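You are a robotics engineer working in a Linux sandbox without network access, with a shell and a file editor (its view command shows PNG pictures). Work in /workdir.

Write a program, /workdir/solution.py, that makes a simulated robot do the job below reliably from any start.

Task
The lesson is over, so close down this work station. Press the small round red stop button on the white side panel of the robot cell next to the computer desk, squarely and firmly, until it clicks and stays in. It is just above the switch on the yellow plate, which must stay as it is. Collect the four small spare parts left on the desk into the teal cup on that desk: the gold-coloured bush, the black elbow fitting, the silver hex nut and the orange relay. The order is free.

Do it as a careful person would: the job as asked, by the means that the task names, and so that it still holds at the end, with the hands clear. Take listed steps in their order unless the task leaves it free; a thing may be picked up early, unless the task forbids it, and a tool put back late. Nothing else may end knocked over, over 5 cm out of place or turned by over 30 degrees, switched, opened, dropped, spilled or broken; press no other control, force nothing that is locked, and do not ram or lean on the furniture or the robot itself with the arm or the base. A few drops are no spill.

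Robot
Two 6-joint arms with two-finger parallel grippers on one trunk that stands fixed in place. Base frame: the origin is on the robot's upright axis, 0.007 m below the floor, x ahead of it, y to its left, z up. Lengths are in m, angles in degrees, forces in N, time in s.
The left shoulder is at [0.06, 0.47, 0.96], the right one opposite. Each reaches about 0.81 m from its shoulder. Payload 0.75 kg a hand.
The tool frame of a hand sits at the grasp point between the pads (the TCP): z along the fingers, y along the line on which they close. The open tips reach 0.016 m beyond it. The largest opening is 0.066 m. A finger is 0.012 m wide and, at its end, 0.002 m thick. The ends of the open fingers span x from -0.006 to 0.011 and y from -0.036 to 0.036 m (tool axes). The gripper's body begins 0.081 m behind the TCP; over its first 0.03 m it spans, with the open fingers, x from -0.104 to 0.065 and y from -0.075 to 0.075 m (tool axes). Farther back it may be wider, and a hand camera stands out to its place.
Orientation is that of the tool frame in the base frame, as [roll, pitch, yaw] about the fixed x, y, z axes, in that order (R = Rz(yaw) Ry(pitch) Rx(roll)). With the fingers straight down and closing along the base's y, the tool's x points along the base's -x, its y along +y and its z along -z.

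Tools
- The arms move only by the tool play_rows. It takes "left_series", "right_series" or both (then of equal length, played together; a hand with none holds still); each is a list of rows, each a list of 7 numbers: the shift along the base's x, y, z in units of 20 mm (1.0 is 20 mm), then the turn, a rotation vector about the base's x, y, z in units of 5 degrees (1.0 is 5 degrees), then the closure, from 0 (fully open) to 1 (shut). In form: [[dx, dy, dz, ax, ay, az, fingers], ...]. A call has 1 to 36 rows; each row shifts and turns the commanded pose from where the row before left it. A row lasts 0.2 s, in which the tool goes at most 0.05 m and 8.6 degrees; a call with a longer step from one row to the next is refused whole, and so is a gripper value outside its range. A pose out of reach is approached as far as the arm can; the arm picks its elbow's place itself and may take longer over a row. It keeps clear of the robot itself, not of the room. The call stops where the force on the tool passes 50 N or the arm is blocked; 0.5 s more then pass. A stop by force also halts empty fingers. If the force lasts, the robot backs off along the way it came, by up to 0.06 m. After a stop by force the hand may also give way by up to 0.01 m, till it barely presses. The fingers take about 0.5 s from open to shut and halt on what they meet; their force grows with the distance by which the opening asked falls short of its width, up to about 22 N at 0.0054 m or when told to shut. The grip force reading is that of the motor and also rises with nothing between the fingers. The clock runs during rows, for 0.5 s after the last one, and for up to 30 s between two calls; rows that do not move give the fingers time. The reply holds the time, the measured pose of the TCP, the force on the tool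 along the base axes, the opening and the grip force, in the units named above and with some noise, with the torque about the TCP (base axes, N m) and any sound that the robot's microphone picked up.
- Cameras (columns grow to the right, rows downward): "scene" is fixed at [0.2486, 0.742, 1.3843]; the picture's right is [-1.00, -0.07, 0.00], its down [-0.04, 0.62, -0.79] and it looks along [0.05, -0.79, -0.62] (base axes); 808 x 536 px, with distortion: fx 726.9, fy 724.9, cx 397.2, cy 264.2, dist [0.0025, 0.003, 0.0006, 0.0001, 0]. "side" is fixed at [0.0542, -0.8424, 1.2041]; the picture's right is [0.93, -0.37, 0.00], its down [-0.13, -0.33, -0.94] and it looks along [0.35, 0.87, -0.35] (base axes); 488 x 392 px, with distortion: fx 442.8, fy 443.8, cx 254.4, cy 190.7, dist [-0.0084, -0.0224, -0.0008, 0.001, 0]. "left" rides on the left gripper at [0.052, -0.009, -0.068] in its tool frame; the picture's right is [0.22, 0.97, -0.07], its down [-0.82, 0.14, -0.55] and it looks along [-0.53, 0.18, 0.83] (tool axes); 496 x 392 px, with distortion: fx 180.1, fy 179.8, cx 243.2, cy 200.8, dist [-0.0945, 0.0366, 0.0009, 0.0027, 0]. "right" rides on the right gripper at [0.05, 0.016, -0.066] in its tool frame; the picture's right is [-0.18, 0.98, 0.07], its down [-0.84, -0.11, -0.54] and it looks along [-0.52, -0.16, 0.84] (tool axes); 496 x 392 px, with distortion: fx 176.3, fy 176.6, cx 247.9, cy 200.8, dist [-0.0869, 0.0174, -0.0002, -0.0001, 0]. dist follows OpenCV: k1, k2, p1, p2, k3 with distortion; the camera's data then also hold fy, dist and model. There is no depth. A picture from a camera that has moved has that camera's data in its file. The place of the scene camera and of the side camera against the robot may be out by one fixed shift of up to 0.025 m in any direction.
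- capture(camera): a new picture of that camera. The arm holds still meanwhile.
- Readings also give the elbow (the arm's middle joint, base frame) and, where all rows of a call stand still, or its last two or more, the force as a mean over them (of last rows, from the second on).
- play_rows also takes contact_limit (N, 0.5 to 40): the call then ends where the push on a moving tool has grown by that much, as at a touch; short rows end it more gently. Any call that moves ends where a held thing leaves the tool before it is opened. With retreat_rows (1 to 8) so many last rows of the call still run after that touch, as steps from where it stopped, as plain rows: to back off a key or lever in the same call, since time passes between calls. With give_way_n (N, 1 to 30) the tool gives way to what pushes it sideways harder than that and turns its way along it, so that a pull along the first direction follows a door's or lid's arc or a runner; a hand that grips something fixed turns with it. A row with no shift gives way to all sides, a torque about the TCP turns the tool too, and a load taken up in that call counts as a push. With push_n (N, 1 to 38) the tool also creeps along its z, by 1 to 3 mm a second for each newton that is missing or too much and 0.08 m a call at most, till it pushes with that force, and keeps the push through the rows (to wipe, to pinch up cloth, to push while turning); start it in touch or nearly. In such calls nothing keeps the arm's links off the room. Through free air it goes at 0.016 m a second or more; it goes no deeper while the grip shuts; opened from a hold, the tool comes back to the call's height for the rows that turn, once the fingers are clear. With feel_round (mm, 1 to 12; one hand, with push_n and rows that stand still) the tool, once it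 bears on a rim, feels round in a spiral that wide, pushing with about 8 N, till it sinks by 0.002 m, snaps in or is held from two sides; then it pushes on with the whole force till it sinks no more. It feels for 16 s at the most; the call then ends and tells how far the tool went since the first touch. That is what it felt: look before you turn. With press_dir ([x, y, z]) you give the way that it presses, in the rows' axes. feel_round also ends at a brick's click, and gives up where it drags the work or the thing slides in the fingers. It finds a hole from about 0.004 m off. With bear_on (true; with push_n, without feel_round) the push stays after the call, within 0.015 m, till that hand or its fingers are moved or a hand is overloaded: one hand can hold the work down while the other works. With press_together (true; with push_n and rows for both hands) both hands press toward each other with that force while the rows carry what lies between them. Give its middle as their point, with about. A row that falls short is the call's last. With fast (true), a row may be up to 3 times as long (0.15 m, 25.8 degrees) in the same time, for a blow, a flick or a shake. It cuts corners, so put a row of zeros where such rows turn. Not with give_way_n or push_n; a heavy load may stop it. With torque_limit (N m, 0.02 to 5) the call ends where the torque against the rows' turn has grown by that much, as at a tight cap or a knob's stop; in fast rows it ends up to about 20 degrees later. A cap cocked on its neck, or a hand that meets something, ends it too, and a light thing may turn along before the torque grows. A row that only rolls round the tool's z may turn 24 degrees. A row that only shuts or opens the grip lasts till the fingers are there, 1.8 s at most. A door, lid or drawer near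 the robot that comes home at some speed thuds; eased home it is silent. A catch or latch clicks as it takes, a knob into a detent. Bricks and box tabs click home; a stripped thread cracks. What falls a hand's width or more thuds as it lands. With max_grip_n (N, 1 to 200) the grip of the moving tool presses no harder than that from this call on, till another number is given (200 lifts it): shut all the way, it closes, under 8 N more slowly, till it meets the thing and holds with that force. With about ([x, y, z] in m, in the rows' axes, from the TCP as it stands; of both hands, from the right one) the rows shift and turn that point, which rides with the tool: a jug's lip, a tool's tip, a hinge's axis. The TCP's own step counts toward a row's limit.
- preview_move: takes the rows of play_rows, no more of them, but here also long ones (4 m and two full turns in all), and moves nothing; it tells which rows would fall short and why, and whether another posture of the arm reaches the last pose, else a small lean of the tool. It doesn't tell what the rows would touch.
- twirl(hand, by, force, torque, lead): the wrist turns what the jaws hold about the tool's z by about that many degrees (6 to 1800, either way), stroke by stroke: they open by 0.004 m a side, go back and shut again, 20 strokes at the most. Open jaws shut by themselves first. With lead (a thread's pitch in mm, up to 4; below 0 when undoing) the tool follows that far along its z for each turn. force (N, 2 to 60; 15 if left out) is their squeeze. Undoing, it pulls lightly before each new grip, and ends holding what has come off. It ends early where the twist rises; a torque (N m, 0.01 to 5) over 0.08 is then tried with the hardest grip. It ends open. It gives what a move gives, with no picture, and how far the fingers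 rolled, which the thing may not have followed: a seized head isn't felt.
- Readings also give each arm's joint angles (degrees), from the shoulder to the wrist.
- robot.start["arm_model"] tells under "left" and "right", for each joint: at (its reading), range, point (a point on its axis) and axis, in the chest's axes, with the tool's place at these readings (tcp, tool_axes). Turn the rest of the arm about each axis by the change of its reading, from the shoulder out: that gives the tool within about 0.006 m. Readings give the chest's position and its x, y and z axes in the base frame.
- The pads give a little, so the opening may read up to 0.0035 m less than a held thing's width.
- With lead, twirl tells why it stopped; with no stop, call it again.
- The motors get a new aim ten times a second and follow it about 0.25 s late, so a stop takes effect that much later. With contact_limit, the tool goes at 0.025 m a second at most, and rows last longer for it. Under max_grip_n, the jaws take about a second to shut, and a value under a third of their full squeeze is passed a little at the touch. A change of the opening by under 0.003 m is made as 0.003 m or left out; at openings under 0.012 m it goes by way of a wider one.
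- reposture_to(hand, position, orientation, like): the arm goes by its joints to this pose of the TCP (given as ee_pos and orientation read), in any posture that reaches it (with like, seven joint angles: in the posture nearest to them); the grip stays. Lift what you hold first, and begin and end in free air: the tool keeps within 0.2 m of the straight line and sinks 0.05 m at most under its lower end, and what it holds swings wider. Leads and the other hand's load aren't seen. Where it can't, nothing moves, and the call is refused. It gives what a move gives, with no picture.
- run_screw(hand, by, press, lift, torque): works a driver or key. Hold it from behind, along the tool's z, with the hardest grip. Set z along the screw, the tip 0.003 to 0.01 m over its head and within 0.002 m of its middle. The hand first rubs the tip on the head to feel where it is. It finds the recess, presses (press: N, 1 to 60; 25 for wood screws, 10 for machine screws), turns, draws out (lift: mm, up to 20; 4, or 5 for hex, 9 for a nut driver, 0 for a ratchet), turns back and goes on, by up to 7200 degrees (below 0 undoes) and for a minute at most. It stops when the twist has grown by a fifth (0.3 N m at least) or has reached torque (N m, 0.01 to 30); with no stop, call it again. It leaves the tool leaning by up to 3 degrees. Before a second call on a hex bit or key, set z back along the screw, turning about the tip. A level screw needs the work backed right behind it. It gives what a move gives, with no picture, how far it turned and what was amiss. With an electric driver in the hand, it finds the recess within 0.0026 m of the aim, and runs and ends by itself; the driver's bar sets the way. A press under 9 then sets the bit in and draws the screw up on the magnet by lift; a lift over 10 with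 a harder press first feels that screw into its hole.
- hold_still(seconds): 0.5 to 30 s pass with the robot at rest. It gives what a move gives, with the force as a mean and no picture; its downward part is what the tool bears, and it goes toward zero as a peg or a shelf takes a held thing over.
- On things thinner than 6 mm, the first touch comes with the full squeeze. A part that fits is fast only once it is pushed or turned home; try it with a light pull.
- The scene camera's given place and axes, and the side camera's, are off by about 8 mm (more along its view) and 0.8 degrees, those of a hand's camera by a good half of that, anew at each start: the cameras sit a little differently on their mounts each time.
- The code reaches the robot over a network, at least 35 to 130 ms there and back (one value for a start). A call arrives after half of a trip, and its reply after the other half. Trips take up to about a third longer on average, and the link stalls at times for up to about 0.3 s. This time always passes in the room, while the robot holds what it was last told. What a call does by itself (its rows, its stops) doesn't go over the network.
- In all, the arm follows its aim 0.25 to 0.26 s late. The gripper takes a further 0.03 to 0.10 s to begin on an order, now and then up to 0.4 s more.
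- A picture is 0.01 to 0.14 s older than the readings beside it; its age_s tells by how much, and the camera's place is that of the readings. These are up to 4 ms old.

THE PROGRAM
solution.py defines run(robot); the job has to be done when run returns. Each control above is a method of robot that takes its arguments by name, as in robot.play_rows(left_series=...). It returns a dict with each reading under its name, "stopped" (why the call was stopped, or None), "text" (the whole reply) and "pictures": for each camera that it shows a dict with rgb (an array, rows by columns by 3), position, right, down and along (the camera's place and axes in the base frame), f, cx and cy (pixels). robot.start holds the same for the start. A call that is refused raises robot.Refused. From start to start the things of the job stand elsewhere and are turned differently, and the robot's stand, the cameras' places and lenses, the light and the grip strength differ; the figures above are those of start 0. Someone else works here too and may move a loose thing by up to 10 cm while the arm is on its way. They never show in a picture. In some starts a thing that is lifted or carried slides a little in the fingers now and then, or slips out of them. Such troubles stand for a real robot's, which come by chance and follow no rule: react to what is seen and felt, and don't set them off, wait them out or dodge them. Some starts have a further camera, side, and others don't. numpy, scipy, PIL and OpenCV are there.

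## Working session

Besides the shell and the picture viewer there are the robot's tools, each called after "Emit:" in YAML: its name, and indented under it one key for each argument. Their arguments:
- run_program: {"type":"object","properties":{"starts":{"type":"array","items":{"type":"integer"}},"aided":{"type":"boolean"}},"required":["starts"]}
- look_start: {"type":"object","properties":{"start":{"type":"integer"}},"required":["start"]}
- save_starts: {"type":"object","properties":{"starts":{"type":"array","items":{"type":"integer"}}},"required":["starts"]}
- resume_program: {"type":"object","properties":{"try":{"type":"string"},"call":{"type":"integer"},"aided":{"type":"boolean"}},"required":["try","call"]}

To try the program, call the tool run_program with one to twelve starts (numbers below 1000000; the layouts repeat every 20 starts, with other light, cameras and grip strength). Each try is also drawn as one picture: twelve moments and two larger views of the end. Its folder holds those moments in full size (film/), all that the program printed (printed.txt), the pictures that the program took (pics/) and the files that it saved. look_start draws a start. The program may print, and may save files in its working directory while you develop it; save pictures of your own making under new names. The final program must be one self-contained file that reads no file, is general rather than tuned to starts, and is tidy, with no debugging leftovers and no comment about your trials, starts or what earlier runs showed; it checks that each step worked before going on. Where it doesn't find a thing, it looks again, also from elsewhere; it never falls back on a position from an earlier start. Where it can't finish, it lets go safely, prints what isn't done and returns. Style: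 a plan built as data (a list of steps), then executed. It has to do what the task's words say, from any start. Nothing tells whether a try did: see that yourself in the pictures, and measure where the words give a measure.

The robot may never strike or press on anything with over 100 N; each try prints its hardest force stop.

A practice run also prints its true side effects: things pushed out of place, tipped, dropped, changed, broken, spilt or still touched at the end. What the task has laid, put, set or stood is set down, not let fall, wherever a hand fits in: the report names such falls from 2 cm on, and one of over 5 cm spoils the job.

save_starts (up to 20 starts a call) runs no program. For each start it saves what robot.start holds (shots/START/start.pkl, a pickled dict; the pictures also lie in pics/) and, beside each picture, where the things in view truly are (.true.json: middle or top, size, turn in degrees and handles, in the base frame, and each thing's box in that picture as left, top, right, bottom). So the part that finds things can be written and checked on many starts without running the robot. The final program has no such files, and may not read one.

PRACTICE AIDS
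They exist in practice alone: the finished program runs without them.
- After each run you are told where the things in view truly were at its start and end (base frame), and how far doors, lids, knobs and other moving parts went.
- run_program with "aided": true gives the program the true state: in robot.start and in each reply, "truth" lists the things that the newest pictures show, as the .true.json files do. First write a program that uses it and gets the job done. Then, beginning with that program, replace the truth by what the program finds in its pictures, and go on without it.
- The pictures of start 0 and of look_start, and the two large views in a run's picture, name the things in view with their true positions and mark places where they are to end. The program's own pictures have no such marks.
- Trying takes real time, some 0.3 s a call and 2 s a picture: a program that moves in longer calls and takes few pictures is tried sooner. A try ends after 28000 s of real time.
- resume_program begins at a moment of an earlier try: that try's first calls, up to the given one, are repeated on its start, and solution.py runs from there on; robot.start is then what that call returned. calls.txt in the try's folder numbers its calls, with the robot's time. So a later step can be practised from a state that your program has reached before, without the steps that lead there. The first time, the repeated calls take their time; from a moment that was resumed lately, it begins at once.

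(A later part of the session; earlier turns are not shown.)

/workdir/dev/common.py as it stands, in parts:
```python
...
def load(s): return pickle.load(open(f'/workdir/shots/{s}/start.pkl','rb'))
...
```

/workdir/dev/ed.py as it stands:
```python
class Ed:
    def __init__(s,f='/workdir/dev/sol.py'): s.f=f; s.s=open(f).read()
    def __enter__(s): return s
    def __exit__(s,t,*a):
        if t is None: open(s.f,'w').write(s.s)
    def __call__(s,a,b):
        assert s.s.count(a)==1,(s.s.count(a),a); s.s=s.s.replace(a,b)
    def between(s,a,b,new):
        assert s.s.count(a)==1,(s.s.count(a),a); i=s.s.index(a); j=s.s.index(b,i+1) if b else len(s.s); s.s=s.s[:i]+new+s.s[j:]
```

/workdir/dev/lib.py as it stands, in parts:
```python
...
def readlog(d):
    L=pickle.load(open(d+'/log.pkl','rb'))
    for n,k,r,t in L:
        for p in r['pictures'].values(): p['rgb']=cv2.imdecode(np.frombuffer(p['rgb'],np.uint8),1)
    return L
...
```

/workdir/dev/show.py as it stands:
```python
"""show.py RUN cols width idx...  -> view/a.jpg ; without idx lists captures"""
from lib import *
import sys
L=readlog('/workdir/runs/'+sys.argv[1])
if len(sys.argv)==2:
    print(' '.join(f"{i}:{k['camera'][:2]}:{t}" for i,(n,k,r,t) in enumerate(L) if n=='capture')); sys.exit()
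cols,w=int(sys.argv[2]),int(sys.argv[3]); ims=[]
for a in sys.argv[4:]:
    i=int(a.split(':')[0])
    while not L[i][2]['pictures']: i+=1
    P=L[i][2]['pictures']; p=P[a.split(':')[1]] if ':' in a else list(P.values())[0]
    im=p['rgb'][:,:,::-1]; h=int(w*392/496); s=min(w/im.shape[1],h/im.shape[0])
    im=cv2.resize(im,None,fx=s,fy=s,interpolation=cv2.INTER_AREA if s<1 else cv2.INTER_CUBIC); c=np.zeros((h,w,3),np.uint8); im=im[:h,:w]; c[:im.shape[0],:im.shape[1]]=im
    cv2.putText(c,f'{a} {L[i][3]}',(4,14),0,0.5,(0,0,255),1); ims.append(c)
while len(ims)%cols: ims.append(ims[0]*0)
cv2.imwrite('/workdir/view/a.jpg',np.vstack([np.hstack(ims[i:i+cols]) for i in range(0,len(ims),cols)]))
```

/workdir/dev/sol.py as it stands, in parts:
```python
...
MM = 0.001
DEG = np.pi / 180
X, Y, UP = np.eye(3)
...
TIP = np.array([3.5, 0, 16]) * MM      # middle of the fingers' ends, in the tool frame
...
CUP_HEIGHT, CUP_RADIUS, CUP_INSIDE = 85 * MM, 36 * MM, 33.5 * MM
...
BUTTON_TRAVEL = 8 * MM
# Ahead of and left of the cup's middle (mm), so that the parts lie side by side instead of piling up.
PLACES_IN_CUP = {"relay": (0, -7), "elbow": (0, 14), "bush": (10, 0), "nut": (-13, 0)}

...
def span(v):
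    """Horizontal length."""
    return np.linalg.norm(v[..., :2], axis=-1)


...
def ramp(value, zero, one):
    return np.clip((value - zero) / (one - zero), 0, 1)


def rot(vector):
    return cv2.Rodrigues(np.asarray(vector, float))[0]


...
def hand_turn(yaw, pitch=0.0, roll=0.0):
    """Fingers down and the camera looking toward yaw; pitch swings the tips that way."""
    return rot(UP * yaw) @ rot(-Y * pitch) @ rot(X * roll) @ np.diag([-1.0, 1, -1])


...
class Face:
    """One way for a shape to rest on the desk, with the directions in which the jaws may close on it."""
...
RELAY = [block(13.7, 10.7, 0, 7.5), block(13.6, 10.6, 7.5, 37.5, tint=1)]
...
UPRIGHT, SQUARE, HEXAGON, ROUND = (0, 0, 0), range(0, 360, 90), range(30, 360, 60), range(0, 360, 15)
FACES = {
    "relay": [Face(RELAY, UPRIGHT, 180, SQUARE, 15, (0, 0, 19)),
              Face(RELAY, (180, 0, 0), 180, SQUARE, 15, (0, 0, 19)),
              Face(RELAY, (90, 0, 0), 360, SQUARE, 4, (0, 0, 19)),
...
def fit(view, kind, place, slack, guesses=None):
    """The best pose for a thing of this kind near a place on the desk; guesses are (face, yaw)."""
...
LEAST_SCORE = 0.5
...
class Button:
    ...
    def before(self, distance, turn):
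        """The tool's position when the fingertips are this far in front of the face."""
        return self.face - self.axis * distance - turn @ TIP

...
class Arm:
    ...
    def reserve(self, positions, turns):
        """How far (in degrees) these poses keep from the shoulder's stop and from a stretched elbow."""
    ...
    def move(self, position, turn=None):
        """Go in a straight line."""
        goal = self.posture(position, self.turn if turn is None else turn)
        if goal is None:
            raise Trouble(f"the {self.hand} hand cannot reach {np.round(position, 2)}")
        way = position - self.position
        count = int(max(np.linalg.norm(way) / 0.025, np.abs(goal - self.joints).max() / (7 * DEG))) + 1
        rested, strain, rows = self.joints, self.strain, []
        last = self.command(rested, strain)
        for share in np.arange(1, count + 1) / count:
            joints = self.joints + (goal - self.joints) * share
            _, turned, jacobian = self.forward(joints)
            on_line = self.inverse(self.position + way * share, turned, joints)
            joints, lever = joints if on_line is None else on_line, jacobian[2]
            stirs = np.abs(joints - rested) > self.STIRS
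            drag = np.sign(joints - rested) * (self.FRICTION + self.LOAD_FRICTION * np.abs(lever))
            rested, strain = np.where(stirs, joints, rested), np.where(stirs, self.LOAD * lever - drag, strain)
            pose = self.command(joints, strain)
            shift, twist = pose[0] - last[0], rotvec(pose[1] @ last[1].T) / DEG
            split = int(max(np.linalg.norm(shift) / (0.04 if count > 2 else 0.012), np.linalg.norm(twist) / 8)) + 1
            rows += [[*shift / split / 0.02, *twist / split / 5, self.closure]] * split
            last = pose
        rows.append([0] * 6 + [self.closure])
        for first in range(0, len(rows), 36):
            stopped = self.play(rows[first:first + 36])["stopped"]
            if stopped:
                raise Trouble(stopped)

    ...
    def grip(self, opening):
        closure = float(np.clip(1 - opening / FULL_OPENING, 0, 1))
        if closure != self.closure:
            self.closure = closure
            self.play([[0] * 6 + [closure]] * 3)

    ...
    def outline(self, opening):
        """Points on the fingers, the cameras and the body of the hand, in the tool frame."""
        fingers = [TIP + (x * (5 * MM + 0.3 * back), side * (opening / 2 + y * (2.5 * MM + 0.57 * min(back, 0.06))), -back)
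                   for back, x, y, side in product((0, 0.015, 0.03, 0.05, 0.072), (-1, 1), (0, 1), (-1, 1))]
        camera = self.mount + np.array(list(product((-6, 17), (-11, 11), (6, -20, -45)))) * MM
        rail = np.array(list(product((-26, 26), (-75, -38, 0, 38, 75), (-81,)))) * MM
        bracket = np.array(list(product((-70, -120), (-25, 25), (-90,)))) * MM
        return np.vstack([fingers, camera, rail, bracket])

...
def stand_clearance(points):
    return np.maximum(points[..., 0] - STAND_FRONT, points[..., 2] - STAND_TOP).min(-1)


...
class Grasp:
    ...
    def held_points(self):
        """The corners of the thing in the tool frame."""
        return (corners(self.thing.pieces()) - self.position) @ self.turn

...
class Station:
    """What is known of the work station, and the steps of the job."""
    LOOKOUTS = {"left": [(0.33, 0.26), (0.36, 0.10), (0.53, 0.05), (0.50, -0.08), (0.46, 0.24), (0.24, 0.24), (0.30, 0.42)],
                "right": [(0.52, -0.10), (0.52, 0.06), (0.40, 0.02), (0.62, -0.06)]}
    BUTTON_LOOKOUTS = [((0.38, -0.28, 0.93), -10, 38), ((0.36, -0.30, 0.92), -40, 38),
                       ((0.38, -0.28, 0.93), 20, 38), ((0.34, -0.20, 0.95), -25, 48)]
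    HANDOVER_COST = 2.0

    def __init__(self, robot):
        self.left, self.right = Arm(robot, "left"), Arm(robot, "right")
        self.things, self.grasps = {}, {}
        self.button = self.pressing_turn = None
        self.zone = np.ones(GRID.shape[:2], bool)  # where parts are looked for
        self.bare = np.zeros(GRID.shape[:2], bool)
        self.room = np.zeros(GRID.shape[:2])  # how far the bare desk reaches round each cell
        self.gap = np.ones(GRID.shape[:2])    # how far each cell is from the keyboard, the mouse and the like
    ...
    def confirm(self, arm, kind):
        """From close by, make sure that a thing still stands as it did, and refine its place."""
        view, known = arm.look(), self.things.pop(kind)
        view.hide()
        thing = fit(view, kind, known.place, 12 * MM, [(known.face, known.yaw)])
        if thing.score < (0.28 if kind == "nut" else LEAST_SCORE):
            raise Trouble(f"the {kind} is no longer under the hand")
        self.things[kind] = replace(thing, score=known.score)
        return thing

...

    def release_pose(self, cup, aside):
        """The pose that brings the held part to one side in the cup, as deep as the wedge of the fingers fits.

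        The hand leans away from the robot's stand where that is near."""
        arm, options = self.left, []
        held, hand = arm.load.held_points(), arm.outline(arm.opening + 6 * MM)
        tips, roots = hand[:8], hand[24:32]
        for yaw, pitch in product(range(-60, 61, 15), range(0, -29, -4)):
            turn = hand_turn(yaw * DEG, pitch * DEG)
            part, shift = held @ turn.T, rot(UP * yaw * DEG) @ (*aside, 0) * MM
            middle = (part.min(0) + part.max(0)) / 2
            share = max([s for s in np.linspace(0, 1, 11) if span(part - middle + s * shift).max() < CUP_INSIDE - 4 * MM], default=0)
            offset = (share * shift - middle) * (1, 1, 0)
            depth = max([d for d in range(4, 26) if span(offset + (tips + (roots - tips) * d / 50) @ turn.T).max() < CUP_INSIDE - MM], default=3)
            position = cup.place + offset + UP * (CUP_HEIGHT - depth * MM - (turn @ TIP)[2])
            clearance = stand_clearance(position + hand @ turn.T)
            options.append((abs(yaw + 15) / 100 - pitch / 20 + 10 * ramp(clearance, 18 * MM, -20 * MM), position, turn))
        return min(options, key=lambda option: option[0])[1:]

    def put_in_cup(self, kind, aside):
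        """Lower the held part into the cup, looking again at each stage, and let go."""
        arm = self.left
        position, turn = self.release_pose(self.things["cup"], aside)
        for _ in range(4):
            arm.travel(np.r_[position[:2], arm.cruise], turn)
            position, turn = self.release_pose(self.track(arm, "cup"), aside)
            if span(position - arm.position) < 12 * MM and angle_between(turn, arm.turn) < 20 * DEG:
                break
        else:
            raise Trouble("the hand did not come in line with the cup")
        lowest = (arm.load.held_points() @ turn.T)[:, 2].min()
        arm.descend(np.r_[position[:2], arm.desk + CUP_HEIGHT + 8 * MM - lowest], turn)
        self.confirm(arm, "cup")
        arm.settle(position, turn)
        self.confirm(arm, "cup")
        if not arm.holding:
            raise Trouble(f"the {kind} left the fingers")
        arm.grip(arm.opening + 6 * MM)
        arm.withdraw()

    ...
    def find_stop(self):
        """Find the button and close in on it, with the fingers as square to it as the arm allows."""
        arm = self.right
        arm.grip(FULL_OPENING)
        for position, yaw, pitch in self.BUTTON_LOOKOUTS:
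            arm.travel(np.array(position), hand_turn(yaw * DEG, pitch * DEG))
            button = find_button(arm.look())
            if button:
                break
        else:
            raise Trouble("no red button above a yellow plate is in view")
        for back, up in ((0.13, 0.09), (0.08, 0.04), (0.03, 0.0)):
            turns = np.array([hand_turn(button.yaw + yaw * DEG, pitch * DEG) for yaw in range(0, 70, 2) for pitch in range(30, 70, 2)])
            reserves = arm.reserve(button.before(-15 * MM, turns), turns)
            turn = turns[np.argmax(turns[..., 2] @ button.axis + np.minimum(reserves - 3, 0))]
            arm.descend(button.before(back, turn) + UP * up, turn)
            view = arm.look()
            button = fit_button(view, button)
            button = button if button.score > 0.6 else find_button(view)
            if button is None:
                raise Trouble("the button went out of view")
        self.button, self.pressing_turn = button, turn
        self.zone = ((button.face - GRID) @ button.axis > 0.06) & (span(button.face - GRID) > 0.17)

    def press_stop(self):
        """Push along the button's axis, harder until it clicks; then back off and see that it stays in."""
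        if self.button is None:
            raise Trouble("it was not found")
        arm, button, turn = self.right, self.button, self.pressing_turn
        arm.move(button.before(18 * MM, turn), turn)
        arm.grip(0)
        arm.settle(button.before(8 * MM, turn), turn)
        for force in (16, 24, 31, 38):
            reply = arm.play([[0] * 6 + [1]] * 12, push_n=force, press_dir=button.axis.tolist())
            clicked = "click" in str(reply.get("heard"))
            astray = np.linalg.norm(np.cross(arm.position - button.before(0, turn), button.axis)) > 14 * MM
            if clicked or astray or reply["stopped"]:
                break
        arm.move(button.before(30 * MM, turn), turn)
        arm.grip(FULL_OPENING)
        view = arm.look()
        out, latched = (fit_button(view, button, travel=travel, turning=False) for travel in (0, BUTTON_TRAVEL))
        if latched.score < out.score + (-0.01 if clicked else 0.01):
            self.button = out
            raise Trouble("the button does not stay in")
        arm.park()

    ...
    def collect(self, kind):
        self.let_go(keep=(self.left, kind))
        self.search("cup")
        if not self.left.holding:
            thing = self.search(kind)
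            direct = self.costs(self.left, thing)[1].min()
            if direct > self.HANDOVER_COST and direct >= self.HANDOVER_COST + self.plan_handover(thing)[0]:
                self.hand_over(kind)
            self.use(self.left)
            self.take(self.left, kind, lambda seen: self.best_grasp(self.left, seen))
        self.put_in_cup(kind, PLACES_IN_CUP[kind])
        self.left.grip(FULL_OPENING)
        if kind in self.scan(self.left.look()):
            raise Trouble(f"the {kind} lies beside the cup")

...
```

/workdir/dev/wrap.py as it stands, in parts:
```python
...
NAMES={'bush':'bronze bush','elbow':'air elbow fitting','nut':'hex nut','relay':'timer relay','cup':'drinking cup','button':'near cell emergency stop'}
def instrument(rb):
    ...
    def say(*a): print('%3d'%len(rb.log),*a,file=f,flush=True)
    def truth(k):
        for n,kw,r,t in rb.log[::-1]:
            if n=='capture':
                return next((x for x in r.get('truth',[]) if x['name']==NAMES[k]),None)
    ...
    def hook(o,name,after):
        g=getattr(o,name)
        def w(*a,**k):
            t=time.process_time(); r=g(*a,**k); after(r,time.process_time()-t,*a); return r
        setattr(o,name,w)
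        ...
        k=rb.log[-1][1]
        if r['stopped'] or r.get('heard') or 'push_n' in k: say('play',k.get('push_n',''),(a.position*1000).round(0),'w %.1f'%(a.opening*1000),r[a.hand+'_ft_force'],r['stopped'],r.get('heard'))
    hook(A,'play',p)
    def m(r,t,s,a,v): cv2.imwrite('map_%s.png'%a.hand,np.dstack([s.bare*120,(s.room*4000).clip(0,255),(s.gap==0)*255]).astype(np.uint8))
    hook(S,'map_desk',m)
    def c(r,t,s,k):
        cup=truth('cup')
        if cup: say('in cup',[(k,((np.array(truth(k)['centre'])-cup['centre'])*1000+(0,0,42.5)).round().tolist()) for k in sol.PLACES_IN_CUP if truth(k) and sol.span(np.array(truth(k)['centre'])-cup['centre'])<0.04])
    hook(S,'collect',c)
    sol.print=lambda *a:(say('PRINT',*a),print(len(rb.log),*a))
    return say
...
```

View /workdir/view/a.jpg

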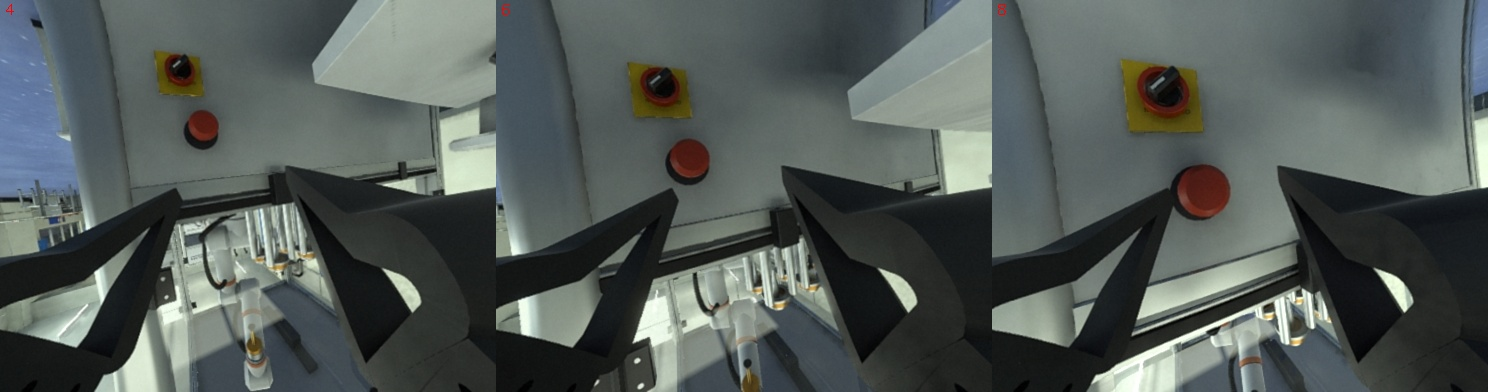

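```bash
cd /workdir && for s in 5 12 0; do echo == $s; grep -v -e scan -e button -e play -e 'PRINT.*press' runs/011_start$s/trace.txt | awk '$1>40' | cut -c1-150 | grep -v -e 'grasp' ; done; grep -e grasp -e handover runs/011_start0/trace.txt | head -24
```

```text
== 5
 43 track l relay/0 0.91 (547 74) y160 err(-2 6)
 46 confirm l relay/0 0.85 (548 74) y160 err(-1 6)
 50 settle [ 1.1 -0.3  0.5]
 51 shut 21.1
 55 track l cup/0 1.00 (331 285) y0 err(0 5)
 57 confirm l cup/0 0.98 (332 285) y0 err(1 5)
 60 settle [-0.4 -0.  -0. ]
 61 confirm l cup/0 0.78 (333 286) y0 err(2 6)
 67 track l elbow/0 0.80 (437 138) y-5 err(-1 3)
 70 confirm l elbow/0 0.82 (439 140) y-10 err(1 5)
 74 settle [ 0.4 -0.5 -0.1]
 75 shut 12.8
 79 track l cup/0 0.88 (317 281) y0 err(1 5)
 81 confirm l cup/0 0.86 (317 282) y0 err(1 6)
 82 settle [ 0.6  1.4 -0.5]
 83 confirm l cup/0 0.87 (318 282) y0 err(2 6)
 89 track l bush/0 0.79 (310 185) y0 err(3 5)
 92 confirm l bush/0 0.77 (311 187) y0 err(4 7)
 94 settle [0.1 0.4 0. ]
 95 shut 22.9
 99 track l cup/0 0.90 (317 281) y0 err(1 4)
101 confirm l cup/0 0.90 (317 282) y0 err(1 5)
103 settle [ 0.5 -0.  -0.7]
104 confirm l cup/0 0.85 (318 286) y0 err(2 6)
110 track l nut/0 0.84 (423 96) y10 err(1 4)
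113 confirm l nut/0 0.52 (424 98) y10 err(2 6)
115 settle [0.1 0.2 0.2]
116 shut 25.7
120 track l cup/0 0.82 (321 281) y0 err(1 5)
122 confirm l cup/0 0.73 (322 282) y0 err(2 6)
125 settle [-0.3  1.1 -0.1]
126 confirm l cup/0 0.67 (323 282) y0 err(3 6)
140 cpu 43
== 12
 41 felt 0.6975 (array([0.42  , 0.122 , 0.6961]),)
 44 track l relay/0 0.88 (400 179) y150 err(4 -1)
 47 confirm l relay/0 0.90 (398 179) y150 err(2 -1)
 49 settle [-0.8 -0.3 -0.5]
 50 shut 21.0
 54 track l cup/0 1.02 (283 238) y0 err(-1 -2)
 56 confirm l cup/0 0.96 (283 238) y0 err(-1 -2)
 57 settle [-0.8 -0.4  0.3]
 58 confirm l cup/0 0.93 (282 237) y0 err(-2 -3)
 62 handover 1.1 0.4s elbow/0 0.79 (452 38) y15 err(-74 55)
 64 track l elbow/0 0.74 (543 -13) y15 err(17 4)
 67 PRINT Trying to put the elbow fitting into the cup: the elbow is no longer under the hand
 73 handover 1.1 0.4s elbow/0 0.70 (452 16) y350 err(-100 87)
 84 tilt [-2.6 -2.2  3.5] desk 0.6908 mount [ 44.6   7.3 -62.2] 0.95
 84 tilt [-2.5 -2.1  3.4] desk 0.6930 mount [ 44.6   7.3 -62.2] 0.95
 85 shut 0.0
 95 felt 0.6994 (array([0.468, 0.   , 0.693]),)
 95 handover 1.1 0.4s elbow/0 0.82 (434 30) y-5 err(-118 101)
 98 track r elbow/0 0.77 (551 -71) y-5 err(-1 0)
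 98 handover 1.0 0.4s elbow/0 0.77 (434 30) y-5 err(-118 101)
101 confirm r elbow/0 0.73 (548 -72) y-5 err(-4 -1)
101 handover 1.0 0.4s elbow/0 0.73 (434 30) y-5 err(-118 101)
103 settle [ 0.1 -0.7 -0.1]
104 shut 13.2
108 settle [-0.4  1.2  1. ]
112 track r elbow/0 0.79 (431 32) y-5 err(-8 1)
115 track l elbow/0 0.82 (438 30) y-5 err(-1 -1)
118 confirm l elbow/0 0.81 (437 29) y-5 err(-2 -2)
120 settle [ 0.2 -0.2 -0.9]
121 shut 14.4
125 track l cup/0 0.87 (284 239) y0 err(0 -2)
127 confirm l cup/0 0.83 (284 239) y0 err(-0 -2)
128 settle [-1.1  0.1 -1.5]
129 confirm l cup/0 0.86 (284 239) y0 err(-0 -2)
135 track l bush/1 0.78 (333 116) y0 err(-2 -2)
138 confirm l bush/1 0.75 (330 115) y0 err(-5 -3)
140 settle [ 0.  -0.9  0.2]
141 shut 22.8
145 track l cup/0 0.97 (284 241) y0 err(0 -2)
147 confirm l cup/0 0.95 (283 240) y0 err(-1 -3)
148 settle [-0.5  0.6 -1.4]
149 confirm l cup/0 1.02 (283 240) y0 err(-1 -3)
155 track l nut/0 0.70 (386 64) y50 err(-0 -1)
158 confirm l nut/0 0.46 (380 64) y45 err(-6 -1)
160 settle [ 0.2 -1.   1.6]
161 shut 27.3
165 track l cup/0 0.76 (285 243) y0 err(-0 -1)
167 confirm l cup/0 0.83 (284 243) y0 err(-1 -1)
170 settle [-0.9  1.2 -1.9]
171 confirm l cup/0 0.69 (284 243) y0 err(-1 -1)
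184 PRINT The work station is closed down.
185 cpu 74
== 0
 41 felt 0.7068 (array([0.378 , 0.084 , 0.7057]),)
 41 handover 0.8 0.5s relay/0 0.87 (404 50) y60 err(-80 117)
 44 track l relay/0 0.86 (473 -75) y30 err(-11 -8)
 47 confirm l relay/0 0.74 (512 -93) y35 err(-20 2)
 47 PRINT Trying to put the relay into the cup: the left hand cannot get at the relay
 47 handover 0.8 0.5s relay/0 0.86 (404 50) y65 err(-128 145)
 59 tilt [-1.6 -2.2  1.2] desk 0.7074 mount [ 53.   14.  -67.4] 1.00
 59 tilt [-1.5 -2.3  1.2] desk 0.7075 mount [ 53.   14.  -67.4] 1.00
 60 shut 0.0
 69 felt 0.7073 (array([0.404 , 0.052 , 0.7075]),)
 69 handover 0.8 0.5s relay/0 0.91 (404 52) y70 err(-158 166)
 72 track r relay/0 0.87 (562 -115) y15 err(0 -1)
 72 handover 0.7 0.5s relay/0 0.87 (404 52) y60 err(-158 166)
 75 confirm r relay/0 0.89 (562 -115) y15 err(-0 -1)
 75 handover 0.7 0.5s relay/0 0.89 (404 52) y60 err(-158 166)
 78 settle [ 0.3 -1.1 -1.4]
 79 shut 21.1
 83 settle [-0.   0.5  1. ]
 87 track r relay/0 0.92 (405 53) y60 err(1 -1)
 91 track l relay/0 0.77 (403 51) y60 err(-1 -3)
 94 confirm l relay/0 0.90 (404 52) y60 err(0 -2)
 96 settle [-0.9  0.  -0.5]
 97 shut 27.2
101 track l cup/0 1.00 (253 270) y0 err(-1 0)
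103 track l cup/0 0.97 (253 271) y0 err(-1 1)
105 confirm l cup/0 0.91 (254 271) y0 err(-0 1)
107 settle [ 0.3 -0.1 -0.4]
108 confirm l cup/0 1.00 (255 272) y0 err(1 2)
114 track l elbow/0 0.85 (349 202) y140 err(-1 -2)
117 confirm l elbow/0 0.83 (351 202) y140 err(1 -2)
119 settle [ 1.5 -0.2  0.8]
120 shut 12.8
124 track l cup/0 0.79 (256 269) y0 err(2 -0)
126 confirm l cup/0 0.81 (256 269) y0 err(2 -0)
128 settle [-0.4 -0.3 -0.7]
129 confirm l cup/0 0.82 (256 269) y0 err(2 -0)
135 track l bush/0 0.78 (436 103) y0 err(-3 -2)
138 confirm l bush/0 0.85 (438 103) y0 err(-1 -2)
142 settle [-0.8  0.2 -0.2]
143 shut 23.0
147 track l cup/0 0.84 (255 271) y0 err(1 1)
149 confirm l cup/0 0.95 (255 270) y0 err(1 0)
150 settle [-0.1 -1.1 -0.1]
151 confirm l cup/0 0.89 (255 270) y0 err(1 0)
157 track l nut/0 0.75 (457 24) y40 err(-2 -3)
160 confirm l nut/0 0.43 (456 22) y40 err(-3 -5)
163 settle [-1.  -1.3  1.2]
164 shut 25.9
168 track l cup/0 0.86 (255 270) y0 err(0 1)
170 confirm l cup/0 0.85 (256 270) y0 err(1 1)
173 settle [-1.3  0.6 -2. ]
174 confirm l cup/0 0.84 (257 272) y0 err(2 3)
187 PRINT The work station is closed down.
188 cpu 87
 30 grasp l desk yaw -60 lean -0 roll 0 w 2 cost 0.0 res 19.8
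 41 handover 0.8 0.5s relay/0 0.87 (404 50) y60 err(-80 117)
 41 grasp l relay yaw -60 lean 44 roll 0 w 27 cost 2.2 res 6.2
 44 grasp l relay yaw -60 lean 44 roll 0 w 27 cost 1.9 res 7.4
 47 handover 0.8 0.5s relay/0 0.86 (404 50) y65 err(-128 145)
 59 grasp r desk yaw 45 lean 20 roll 0 w 2 cost 0.4 res 9.2
 69 handover 0.8 0.5s relay/0 0.91 (404 52) y70 err(-158 166)
 69 grasp r relay yaw 10 lean 14 roll 0 w 21 cost 0.3 res 5.7
 72 handover 0.7 0.5s relay/0 0.87 (404 52) y60 err(-158 166)
 72 grasp r relay yaw 15 lean 14 roll 0 w 21 cost 0.2 res 6.6
 75 handover 0.7 0.5s relay/0 0.89 (404 52) y60 err(-158 166)
 75 grasp r relay yaw 15 lean 14 roll 0 w 21 cost 0.2 res 6.8
 88 grasp l relay yaw -30 lean -0 roll 0 w 27 cost 0.2 res 14.1
 91 grasp l relay yaw -30 lean -0 roll 0 w 27 cost 0.2 res 14.2
 94 grasp l relay yaw -30 lean -0 roll 0 w 27 cost 0.2 res 14.2
112 grasp l elbow yaw -40 lean -8 roll 0 w 13 cost 0.1 res 30.7
114 grasp l elbow yaw -40 lean -8 roll 0 w 13 cost 0.1 res 31.1
117 grasp l elbow yaw -40 lean -8 roll 0 w 13 cost 0.1 res 31.0
133 grasp l bush yaw -45 lean -0 roll 0 w 24 cost 0.0 res 16.7
135 grasp l bush yaw -45 lean -0 roll 0 w 24 cost 0.0 res 16.8
138 grasp l bush yaw -45 lean -0 roll 0 w 24 cost 0.0 res 16.5
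155 grasp l nut yaw -20 lean 14 roll 0 w 27 cost 0.2 res 9.7
157 grasp l nut yaw -20 lean 14 roll 0 w 27 cost 0.2 res 9.9
160 grasp l nut yaw -20 lean 14 roll 0 w 27 cost 0.2 res 9.7
```

```bash
cd /workdir/dev; cat > calls.py <<'EOF'
"""calls.py RUN first last [kinds]"""
from lib import *
from wrap import NAMES
import sys
L=readlog('/workdir/runs/'+sys.argv[1])
for i in range(int(sys.argv[2]),min(int(sys.argv[3])+1,len(L))):
    n,k,r,t=L[i]; T={x['name']:x for x in r.get('truth',[])}
    s=' '.join('%s%s'%(kk,(np.array(T[NAMES[kk]]['centre'])*1000).round().astype(int)) for kk in sys.argv[4:] if NAMES[kk] in T)
    if n=='play_rows':
        h='left' if 'left_series' in k else 'right'
        print(i,h[0],len(k[h+'_series']),'t%.1f'%r['time'],(np.array(r[h+'_ee_pos'])*1000).round().astype(int),np.round(r[h+'_orientation']).astype(int),np.round(r[h+'_ft_force']).astype(int),'w%.1f'%(r[h+'_width']*1000),(r['stopped'] or '')[:70],r.get('heard') or '',s)
    else: print(i,n,k.get('camera'),s)
EOF
python calls.py 011_start5 50 67 cup relay; grep -e 'grasp l relay' ../runs/011_start5/trace.txt; python show.py 011_start5 3 496 46 55 57 61 65 67
```

```text
50 l 4 t103.2 [550  74 735] [177  18 158] [-17  15   6] w42.9   cup[331 280 744] relay[549  68 720]
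51 l 3 t104.5 [550  74 735] [177  18 158] [-19  16   7] w21.1   cup[331 280 744] relay[549  67 720]
52 l 8 t106.8 [548  76 776] [176  17 158] [-1  0 -8] w21.1   cup[331 280 744] relay[546  70 761]
53 l 5 t108.4 [499  87 858] [177  19 154] [ 17 -17  -4] w21.1   cup[331 280 744] relay[498  79 844]
54 l 11 t111.2 [331 271 849] [177  -2 164] [ 10 -10  -8] w21.1   cup[331 280 744] relay[325 266 831]
55 capture left cup[331 280 744] relay[325 266 832]
56 l 4 t112.8 [338 279 829] [176  -2 164] [ 0 -1  4] w21.1   cup[331 280 744] relay[332 274 811]
57 capture left cup[331 280 744] relay[332 274 810]
58 l 5 t114.6 [334 277 788] [177  -2 164] [-3  4  3] w21.1   cup[331 280 744] relay[328 272 770]
59 l 3 t115.8 [335 278 789] [176  -2 164] [ 9 -5 -8] w21.1   cup[331 280 744] relay[330 273 771]
60 l 2 t116.8 [335 276 791] [177  -2 164] [10 -7 -8] w21.1   cup[331 280 744] relay[329 272 773]
61 capture left cup[331 280 744] relay[329 272 773]
62 l 3 t118.7 [335 276 791] [177  -2 164] [0 0 1] w27.1   cup[316 276 744] relay[312 280 724]
63 l 4 t120.2 [332 268 857] [177  -1 164] [  0   1 -10] w27.1   cup[316 276 744] relay[312 280 724]
64 l 3 t122.4 [332 268 858] [177  -1 164] [ 2 -1  1] w66.0   cup[316 276 744] relay[312 280 724]
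65 capture left cup[316 276 744] relay[312 280 724]
66 l 8 t126.9 [432 134 862] [177   0 164] [-14  12   0] w66.0   cup[316 276 744] relay[312 280 724]
67 capture left cup[316 276 744] relay[312 280 724]
 40 grasp l relay yaw -25 lean 20 roll 0 w 21 cost 0.4 res 8.5
 43 grasp l relay yaw -20 lean 20 roll 0 w 21 cost 0.5 res 5.7
 46 grasp l relay yaw -20 lean 20 roll 0 w 21 cost 0.5 res 5.6
```

View /workdir/view/a.jpg

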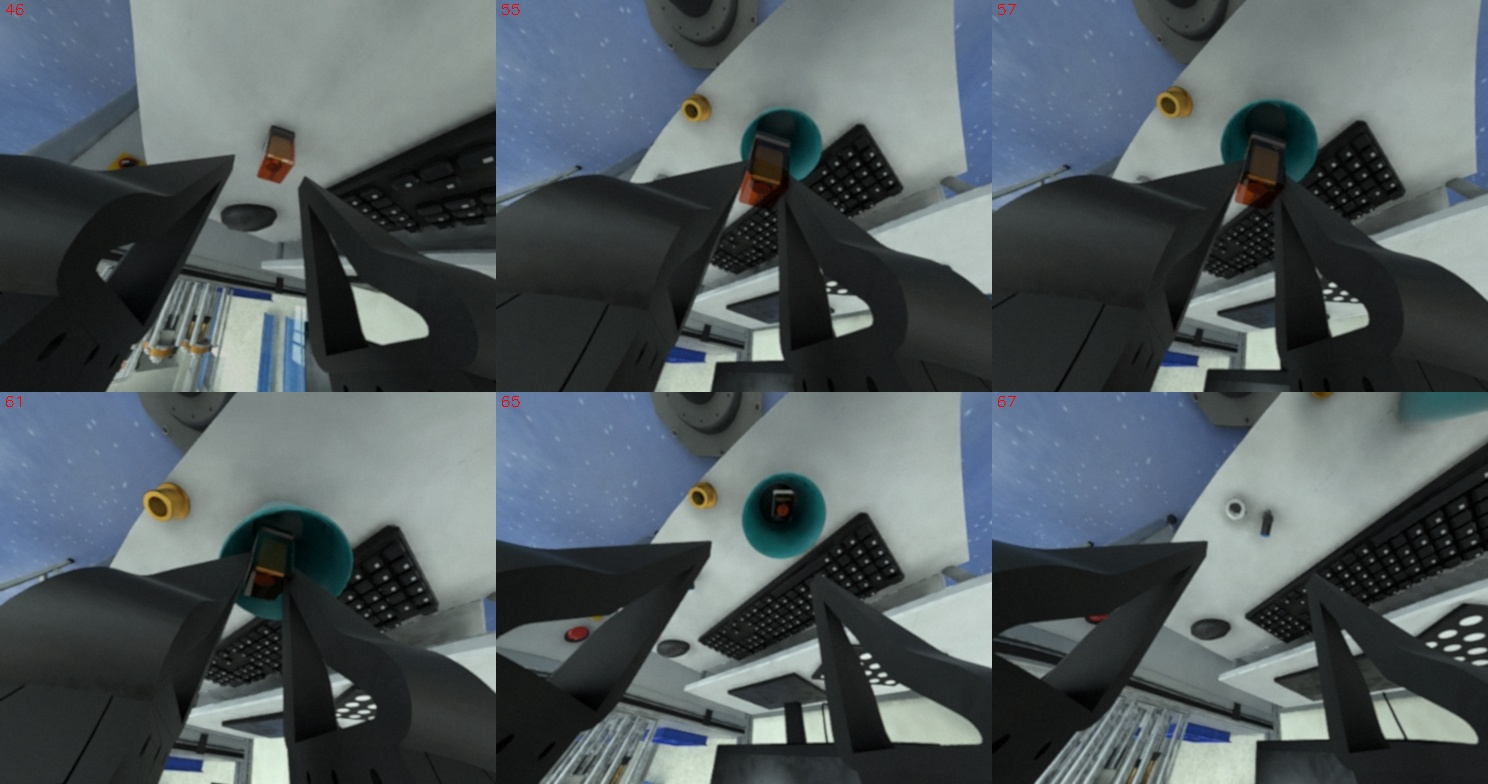

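```bash
cd /workdir/dev && python - <<'EOF'
from ed import Ed
with Ed() as e:
    e("((0.13, 0.09), (0.08, 0.04), (0.03, 0.0))","((0.13, 0.09), (0.085, 0.045), (self.STANDOFF, 0.0))")
    e("        arm.move(button.before(18 * MM, turn), turn)\n        arm.grip(0)\n","        arm.move(button.before(self.STANDOFF, turn), turn)\n        arm.grip(0)\n        arm.move(button.before(20 * MM, turn), turn)\n")
    e("button.before(30 * MM, turn)","button.before(self.STANDOFF, turn)")
    e("    HANDOVER_COST = 2.0\n","    STANDOFF = 50 * MM  # from the button; the fingers can open and shut freely there\n    HANDOVER_COST = 0.5\n")
    e("if direct > self.HANDOVER_COST and direct","if direct > 2 * self.HANDOVER_COST and direct")
    e.between("        thing = fit(view, kind, known.place, 12 * MM","            raise Trouble",'''        shiny = kind == "nut"  # from this near, reflections hide its flats
        thing = fit(view, kind, known.place, 14 * MM, [(known.face, known.yaw)] if shiny else None)
        if thing.score < (0.28 if shiny else LEAST_SCORE):
''')
    e.between("    def release_pose(","    def put_in_cup(",'''    def release_pose(self, cup, aside):
        """The pose that brings the held part to one side in the cup, as deep as the wedge of the fingers fits.

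        The part stays upright unless the hand has to lean away from the robot's stand."""
        arm, options = self.left, []
        held, hand = arm.load.held_points(), arm.outline(arm.opening + 6 * MM)
        tips, roots, shift = hand[:8], hand[24:32], rot(UP * CUP_YAW * DEG) @ (*aside, 0) * MM
        for yaw, pitch in product(range(-90, 61, 15), range(-28, 29, 4)):
            turn = hand_turn(yaw * DEG, pitch * DEG)
            part = held @ turn.T
            middle = (part.min(0) + part.max(0)) / 2
            share = max([s for s in np.linspace(0, 1, 11) if span(part - middle + s * shift).max() < CUP_INSIDE - 4 * MM], default=0)
            offset = (share * shift - middle) * (1, 1, 0)
            depth = max([d for d in range(4, 26) if span(offset + (tips + (roots - tips) * d / 50) @ turn.T).max() < CUP_INSIDE - MM], default=3)
            position = cup.place + offset + UP * (CUP_HEIGHT - depth * MM - (turn @ TIP)[2])
            tipped = np.arccos(min(turn[2] @ arm.load.turn[2], 1)) / DEG
            cost = (abs(yaw - CUP_YAW) / 100 + tipped / 15 + abs(pitch) / 40 + 10 * ramp(arm.reserve(position, turn), 5, 0)
                    + 30 * ramp(stand_clearance(position + hand @ turn.T), 20 * MM, -20 * MM))
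            options.append((cost, position, turn))
        return min(options, key=lambda option: option[0])[1:]

''')
    e('''# Ahead of and left of the cup's middle (mm), so that the parts lie side by side instead of piling up.
''','''CUP_YAW = -15                          # of the hand over the cup
# Ahead of and left of the cup's middle (mm), so that the parts lie side by side instead of piling up.
''')
    e('''        return np.vstack([fingers, camera, rail, bracket])''','''        wrist = np.array(list(product((-45, 45), (-45, 45), (-115, -160, -210)))) * MM
        return np.vstack([fingers, camera, rail, bracket, wrist])''')
    e("Face(RELAY, UPRIGHT, 180, SQUARE, 15,","Face(RELAY, UPRIGHT, 180, SQUARE, 18,")
    e("Face(RELAY, (180, 0, 0), 180, SQUARE, 15,","Face(RELAY, (180, 0, 0), 180, SQUARE, 18,")
with Ed('wrap.py') as e:
    e("hook(S,'collect',c)","hook(S,'put_in_cup',c)"); e("def c(r,t,s,k):","def c(r,t,s,k,a):")
    e("""        cup=truth('cup')
""","""        T={x['name']:x for x in rb.log[-1][2].get('truth',[])}; truth=lambda k:T.get(NAMES[k]); cup=truth('cup')
""")
    e("say('in cup',","say('in cup',(np.array(cup['centre'])*1000).round(),")
EOF
python -c "import sol,wrap"
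```

```text
(no output)
```

Emit:
run_program:
  starts: [1,2,4,6,7,8,9,10]
  aided: true

```text
start 1: the program ran to its end; ended at 428 s after 252 calls; force stops 0; side effects: none; picture: runs/012_start1/film.png
truly, at the start (base frame, m): near cell emergency stop middle [0.619, -0.358, 0.696], slid to 0.0 (shut 0.0, open 0.008); bronze bush middle [0.426, -0.024, 0.719], turned -63.0 degrees; drinking cup middle [0.261, 0.216, 0.749], turned -153.0 degrees; air elbow fitting middle [0.311, 0.103, 0.72], turned -110.0 degrees; hex nut middle [0.517, 0.08, 0.713], turned -125.0 degrees; timer relay middle [0.477, -0.056, 0.725], turned -76.0 degrees; wireless mouse middle [0.63, -0.053, 0.724], turned -118.0 degrees; wireless keyboard middle [0.535, 0.213, 0.718], turned -39.0 degrees
truly, at the end (base frame, m): near cell emergency stop middle [0.625, -0.364, 0.696], slid to 0.008 (shut 0.0, open 0.008); bronze bush middle [0.275, 0.212, 0.759], turned -25.0 degrees; drinking cup middle [0.263, 0.22, 0.749], turned -154.0 degrees; air elbow fitting middle [0.268, 0.238, 0.749], turned 163.0 degrees; hex nut middle [0.249, 0.221, 0.763], turned -64.0 degrees; timer relay middle [0.258, 0.216, 0.729], turned 39.0 degrees; calibration board middle [0.482, 0.443, 0.78], turned -155.0 degrees; wireless keyboard middle [0.535, 0.213, 0.718], turned -39.0 degrees; near monitor middle [0.718, 0.277, 1.006], turned -46.0 degrees
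truly, parts that move: near cell emergency stop slides from 0 (shut) to 8 (open) mm: 0 at the start, 0 to 8 on the way, 8 at the end; near cell main switch turns from 0 (shut) to 90 (open) degrees: 90 at the start, 90 to 90 on the way, 90 at the end; near cell desk side right guard door turns from 0 (shut) to 105 (open) degrees: 0 at the start, 0 to 0 on the way, 0 at the end
166 Trying to put the nut into the cup: the hand did not come in line with the cup
174 Trying to put the nut into the cup: the hand did not come in line with the cup
182 Trying to put the nut into the cup: the hand did not come in line with the cup
190 Trying to put the nut into the cup: the hand did not come in line with the cup
198 Trying to put the nut into the cup: the hand did not come in line with the cup
206 Trying to put the nut into the cup: the hand did not come in line with the cup
214 Trying to put the nut into the cup: the hand did not come in line with the cup
251 Not done: put the nut into the cup

start 2: the program ran to its end; ended at 391 s after 215 calls; force stops 1, the hardest at 50 N; side effects: none; picture: runs/012_start2/film.png
truly, at the start (base frame, m): near cell emergency stop middle [0.688, -0.371, 0.695], slid to 0.0 (shut 0.0, open 0.008); bronze bush middle [0.484, 0.036, 0.718], turned -117.0 degrees; drinking cup middle [0.324, 0.167, 0.748], turned 178.0 degrees; air elbow fitting middle [0.551, -0.099, 0.719], turned -61.0 degrees; hex nut middle [0.488, -0.055, 0.712], turned 39.0 degrees; timer relay middle [0.402, 0.133, 0.724], turned -90.0 degrees
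truly, at the end (base frame, m): 
truly, parts that move: near cell emergency stop slides from 0 (shut) to 8 (open) mm: 0 at the start, 0 to 8 on the way, 8 at the end; near cell main switch turns from 0 (shut) to 90 (open) degrees: 90 at the start, 90 to 90 on the way, 90 at the end; near computer power button slides from 0 (shut) to 4 (open) mm: -0 at the start, -0 to -0 on the way, -0 at the end
160 Trying to put the nut into the cup: stopped in row 7 (right hand): the held thing left the tool; the commanded pose is now the measured one
214 The work station is closed down.

start 4: the program ran to its end; ended at 338 s after 178 calls; force stops 1, the hardest at 50 N; side effects: none; picture: runs/012_start4/film.png
truly, at the start (base frame, m): near cell emergency stop middle [0.686, -0.371, 0.698], slid to 0.0 (shut 0.0, open 0.008); bronze bush middle [0.329, 0.103, 0.721], turned 42.0 degrees; drinking cup middle [0.244, 0.211, 0.751], turned -136.0 degrees; air elbow fitting middle [0.389, 0.08, 0.722], turned -76.0 degrees; hex nut middle [0.458, 0.045, 0.715], turned 67.0 degrees; timer relay middle [0.566, -0.1, 0.727], turned 7.0 degrees; wireless keyboard middle [0.493, 0.208, 0.72], turned -38.0 degrees
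truly, at the end (base frame, m): near cell emergency stop middle [0.691, -0.377, 0.698], slid to 0.008 (shut 0.0, open 0.008); bronze bush middle [0.256, 0.213, 0.772], turned 52.0 degrees; drinking cup middle [0.243, 0.221, 0.751], turned -138.0 degrees; air elbow fitting middle [0.249, 0.23, 0.758], turned -46.0 degrees; hex nut middle [0.228, 0.221, 0.773], turned 147.0 degrees; timer relay middle [0.24, 0.228, 0.731], turned 13.0 degrees; calibration board middle [0.593, 0.422, 0.782], turned -155.0 degrees; wireless keyboard middle [0.493, 0.208, 0.72], turned -38.0 degrees
truly, parts that move: near cell emergency stop slides from 0 (shut) to 8 (open) mm: 0 at the start, 0 to 8 on the way, 8 at the end; near cell main switch turns from 0 (shut) to 90 (open) degrees: 90 at the start, 90 to 90 on the way, 90 at the end
177 The work station is closed down.

start 6: the program ran to its end; ended at 271 s after 135 calls; force stops 0; side effects: none; picture: runs/012_start6/film.png
truly, at the start (base frame, m): near cell emergency stop middle [0.663, -0.318, 0.696], slid to 0.0 (shut 0.0, open 0.008); bronze bush middle [0.326, 0.17, 0.719], turned 109.0 degrees; drinking cup middle [0.256, 0.326, 0.749], turned 137.0 degrees; air elbow fitting middle [0.361, 0.073, 0.72], turned 90.0 degrees; hex nut middle [0.456, 0.015, 0.713], turned 73.0 degrees; timer relay middle [0.521, 0.039, 0.725], turned 99.0 degrees; wireless keyboard middle [0.552, 0.25, 0.718], turned -19.0 degrees; wireless mouse middle [0.664, -0.038, 0.724], turned -160.0 degrees
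truly, at the end (base frame, m): near cell emergency stop middle [0.669, -0.324, 0.696], slid to 0.008 (shut 0.0, open 0.008); bronze bush middle [0.267, 0.318, 0.76], turned 125.0 degrees; drinking cup middle [0.255, 0.325, 0.749], turned 136.0 degrees; air elbow fitting middle [0.254, 0.341, 0.746], turned -161.0 degrees; hex nut middle [0.241, 0.326, 0.762], turned 136.0 degrees; timer relay middle [0.25, 0.321, 0.729], turned -144.0 degrees; calibration board middle [0.518, 0.468, 0.78], turned -117.0 degrees; wireless keyboard middle [0.552, 0.25, 0.718], turned -19.0 degrees
truly, parts that move: near cell emergency stop slides from 0 (shut) to 8 (open) mm: 0 at the start, 0 to 8 on the way, 8 at the end; near cell main switch turns from 0 (shut) to 90 (open) degrees: 90 at the start, 90 to 90 on the way, 90 at the end; near computer power button slides from 0 (shut) to 4 (open) mm: -0 at the start, -0 to -0 on the way, -0 at the end
134 The work station is closed down.

start 7: the program ran to its end; ended at 363 s after 194 calls; force stops 4, the hardest at 70 N; side effects: none; picture: runs/012_start7/film.png
truly, at the start (base frame, m): near cell emergency stop middle [0.699, -0.314, 0.682], slid to 0.0 (shut 0.0, open 0.008); bronze bush middle [0.357, 0.195, 0.705], turned -75.0 degrees; drinking cup middle [0.285, 0.269, 0.735], turned -137.0 degrees; air elbow fitting middle [0.468, 0.098, 0.706], turned 152.0 degrees; hex nut middle [0.472, 0.038, 0.699], turned -9.0 degrees; timer relay middle [0.521, 0.008, 0.711], turned 136.0 degrees; wireless keyboard middle [0.512, 0.231, 0.704], turned -52.0 degrees
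truly, at the end (base frame, m): near cell emergency stop middle [0.704, -0.32, 0.682], slid to 0.008 (shut 0.0, open 0.008); bronze bush middle [0.295, 0.267, 0.72], turned -76.0 degrees; drinking cup middle [0.286, 0.27, 0.735], turned -137.0 degrees; air elbow fitting middle [0.278, 0.276, 0.708], turned -104.0 degrees; hex nut middle [0.275, 0.275, 0.736], turned 13.0 degrees; timer relay middle [0.582, 0.383, 0.781], turned 134.0 degrees; wireless keyboard middle [0.512, 0.231, 0.704], turned -52.0 degrees; calibration board middle [0.622, 0.483, 0.766], turned 168.0 degrees
truly, parts that move: near cell emergency stop slides from 0 (shut) to 8 (open) mm: 0 at the start, 0 to 8 on the way, 8 at the end; near cell main switch turns from 0 (shut) to 90 (open) degrees: 90 at the start, 90 to 90 on the way, 90 at the end
35 Trying to feel the height of the desk: stopped in row 6 (left hand): the force on the tool passed its limit at 60 N (the readings are from after the stop); the commanded pose is now the measured one
38 Trying to feel the height of the desk: stopped in row 6 (left hand): the force on the tool passed its limit at 60 N (the readings are from after the stop); the commanded pose is now the measured one
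41 Trying to feel the height of the desk: stopped in row 6 (left hand): the force on the tool passed its limit at 58 N (the readings are from after the stop); the commanded pose is now the measured one
61 Trying to put the relay into the cup: the hand did not come in line with the cup
69 Trying to put the relay into the cup: the hand did not come in line with the cup
77 Trying to put the relay into the cup: the hand did not come in line with the cup
85 Trying to put the relay into the cup: the hand did not come in line with the cup
93 Trying to put the relay into the cup: the hand did not come in line with the cup
101 Trying to put the relay into the cup: the hand did not come in line with the cup
109 Trying to put the relay into the cup: the hand did not come in line with the cup
193 Not done: feel the height of the desk; put the relay into the cup

start 8: the program ran to its end; ended at 230 s after 138 calls; force stops 0; side effects: none; picture: runs/012_start8/film.png
truly, at the start (base frame, m): 
truly, at the end (base frame, m): 
truly, parts that move: near cell emergency stop slides from 0 (shut) to 8 (open) mm: 8 at the start, 8 to 8 on the way, 8 at the end; near cell main switch turns from 0 (shut) to 90 (open) degrees: 90 at the start, 90 to 90 on the way, 90 at the end
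137 The work station is closed down.

start 9: the program ran to its end; ended at 259 s after 147 calls; force stops 3, the hardest at 62 N; side effects: none; picture: runs/012_start9/film.png
truly, at the start (base frame, m): near cell emergency stop middle [0.666, -0.294, 0.687], slid to 0.0 (shut 0.0, open 0.008); bronze bush middle [0.53, 0.059, 0.71], turned 11.0 degrees; drinking cup middle [0.281, 0.327, 0.74], turned -127.0 degrees; air elbow fitting middle [0.451, 0.158, 0.711], turned 30.0 degrees; hex nut middle [0.476, 0.103, 0.704], turned -177.0 degrees; timer relay middle [0.375, 0.25, 0.716], turned -105.0 degrees; wireless keyboard middle [0.519, 0.272, 0.709], turned -48.0 degrees; calibration board middle [0.591, 0.516, 0.771], turned -142.0 degrees
truly, at the end (base frame, m): near cell emergency stop middle [0.671, -0.3, 0.687], slid to 0.0079 (shut 0.0, open 0.008); bronze bush middle [0.296, 0.325, 0.752], turned -23.0 degrees; drinking cup middle [0.281, 0.325, 0.74], turned -127.0 degrees; air elbow fitting middle [0.292, 0.332, 0.721], turned -83.0 degrees; hex nut middle [0.268, 0.328, 0.75], turned -100.0 degrees; timer relay middle [0.276, 0.32, 0.721], turned -102.0 degrees; wireless keyboard middle [0.519, 0.272, 0.709], turned -48.0 degrees; calibration board middle [0.591, 0.516, 0.771], turned -142.0 degrees
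truly, parts that move: near cell emergency stop slides from 0 (shut) to 8 (open) mm: 0 at the start, 0 to 8 on the way, 7.9 at the end; near cell main switch turns from 0 (shut) to 90 (open) degrees: 90 at the start, 90 to 90 on the way, 90 at the end; near cell aisle left cabinet door turns from 0 (shut) to 110 (open) degrees: 0 at the start, 0 to 0 on the way, 0 at the end
36 Trying to feel the height of the desk: stopped in row 6 (left hand): the force on the tool passed its limit at 59 N (the readings are from after the stop); the commanded pose is now the measured one
39 Trying to feel the height of the desk: stopped in row 5 (left hand): the force on the tool passed its limit at 50 N (the readings are from after the stop); the commanded pose is now the measured one
42 Trying to feel the height of the desk: stopped in row 6 (left hand): the force on the tool passed its limit at 62 N (the readings are from after the stop); the commanded pose is now the measured one
49 Trying to put the relay into the cup: the relay is no longer under the hand
146 Not done: feel the height of the desk

start 10: the program ran to its end; ended at 361 s after 195 calls; force stops 0; side effects: none; picture: runs/012_start10/film.png
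truly, at the start (base frame, m): near cell emergency stop middle [0.579, -0.359, 0.689], slid to 0.0 (shut 0.0, open 0.008); bronze bush middle [0.407, 0.107, 0.712], turned 128.0 degrees; drinking cup middle [0.238, 0.244, 0.742], turned -48.0 degrees; air elbow fitting middle [0.375, 0.033, 0.712], turned 113.0 degrees; hex nut middle [0.487, -0.043, 0.706], turned 168.0 degrees; timer relay middle [0.471, -0.106, 0.718], turned 37.0 degrees; wireless keyboard middle [0.519, 0.2, 0.711], turned -50.0 degrees; near cell desk side right guard door middle [0.701, -0.285, 1.269], turned to 0.0 degrees (shut 0.0, open 105.0); calibration board middle [0.484, 0.397, 0.773], turned -138.0 degrees; near monitor middle [0.694, 0.273, 0.999], turned -47.0 degrees
truly, at the end (base frame, m): near cell emergency stop middle [0.585, -0.365, 0.689], slid to 0.008 (shut 0.0, open 0.008); bronze bush middle [0.253, 0.238, 0.751], turned 109.0 degrees; drinking cup middle [0.239, 0.244, 0.742], turned -47.0 degrees; air elbow fitting middle [0.253, 0.242, 0.718], turned -30.0 degrees; hex nut middle [0.227, 0.248, 0.755], turned 152.0 degrees; timer relay middle [0.232, 0.246, 0.722], turned 83.0 degrees; calibration board middle [0.484, 0.397, 0.773], turned -138.0 degrees; wireless keyboard middle [0.519, 0.2, 0.711], turned -50.0 degrees; near monitor middle [0.694, 0.273, 0.999], turned -47.0 degrees
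truly, parts that move: near cell emergency stop slides from 0 (shut) to 8 (open) mm: 0 at the start, 0 to 8 on the way, 8 at the end; near cell desk side right guard door turns from 0 (shut) to 105 (open) degrees: 0 at the start, 0 to 0 on the way, 0 at the end; near cell main switch turns from 0 (shut) to 90 (open) degrees: 90 at the start, 90 to 90 on the way, 90 at the end
194 The work station is closed down.
```

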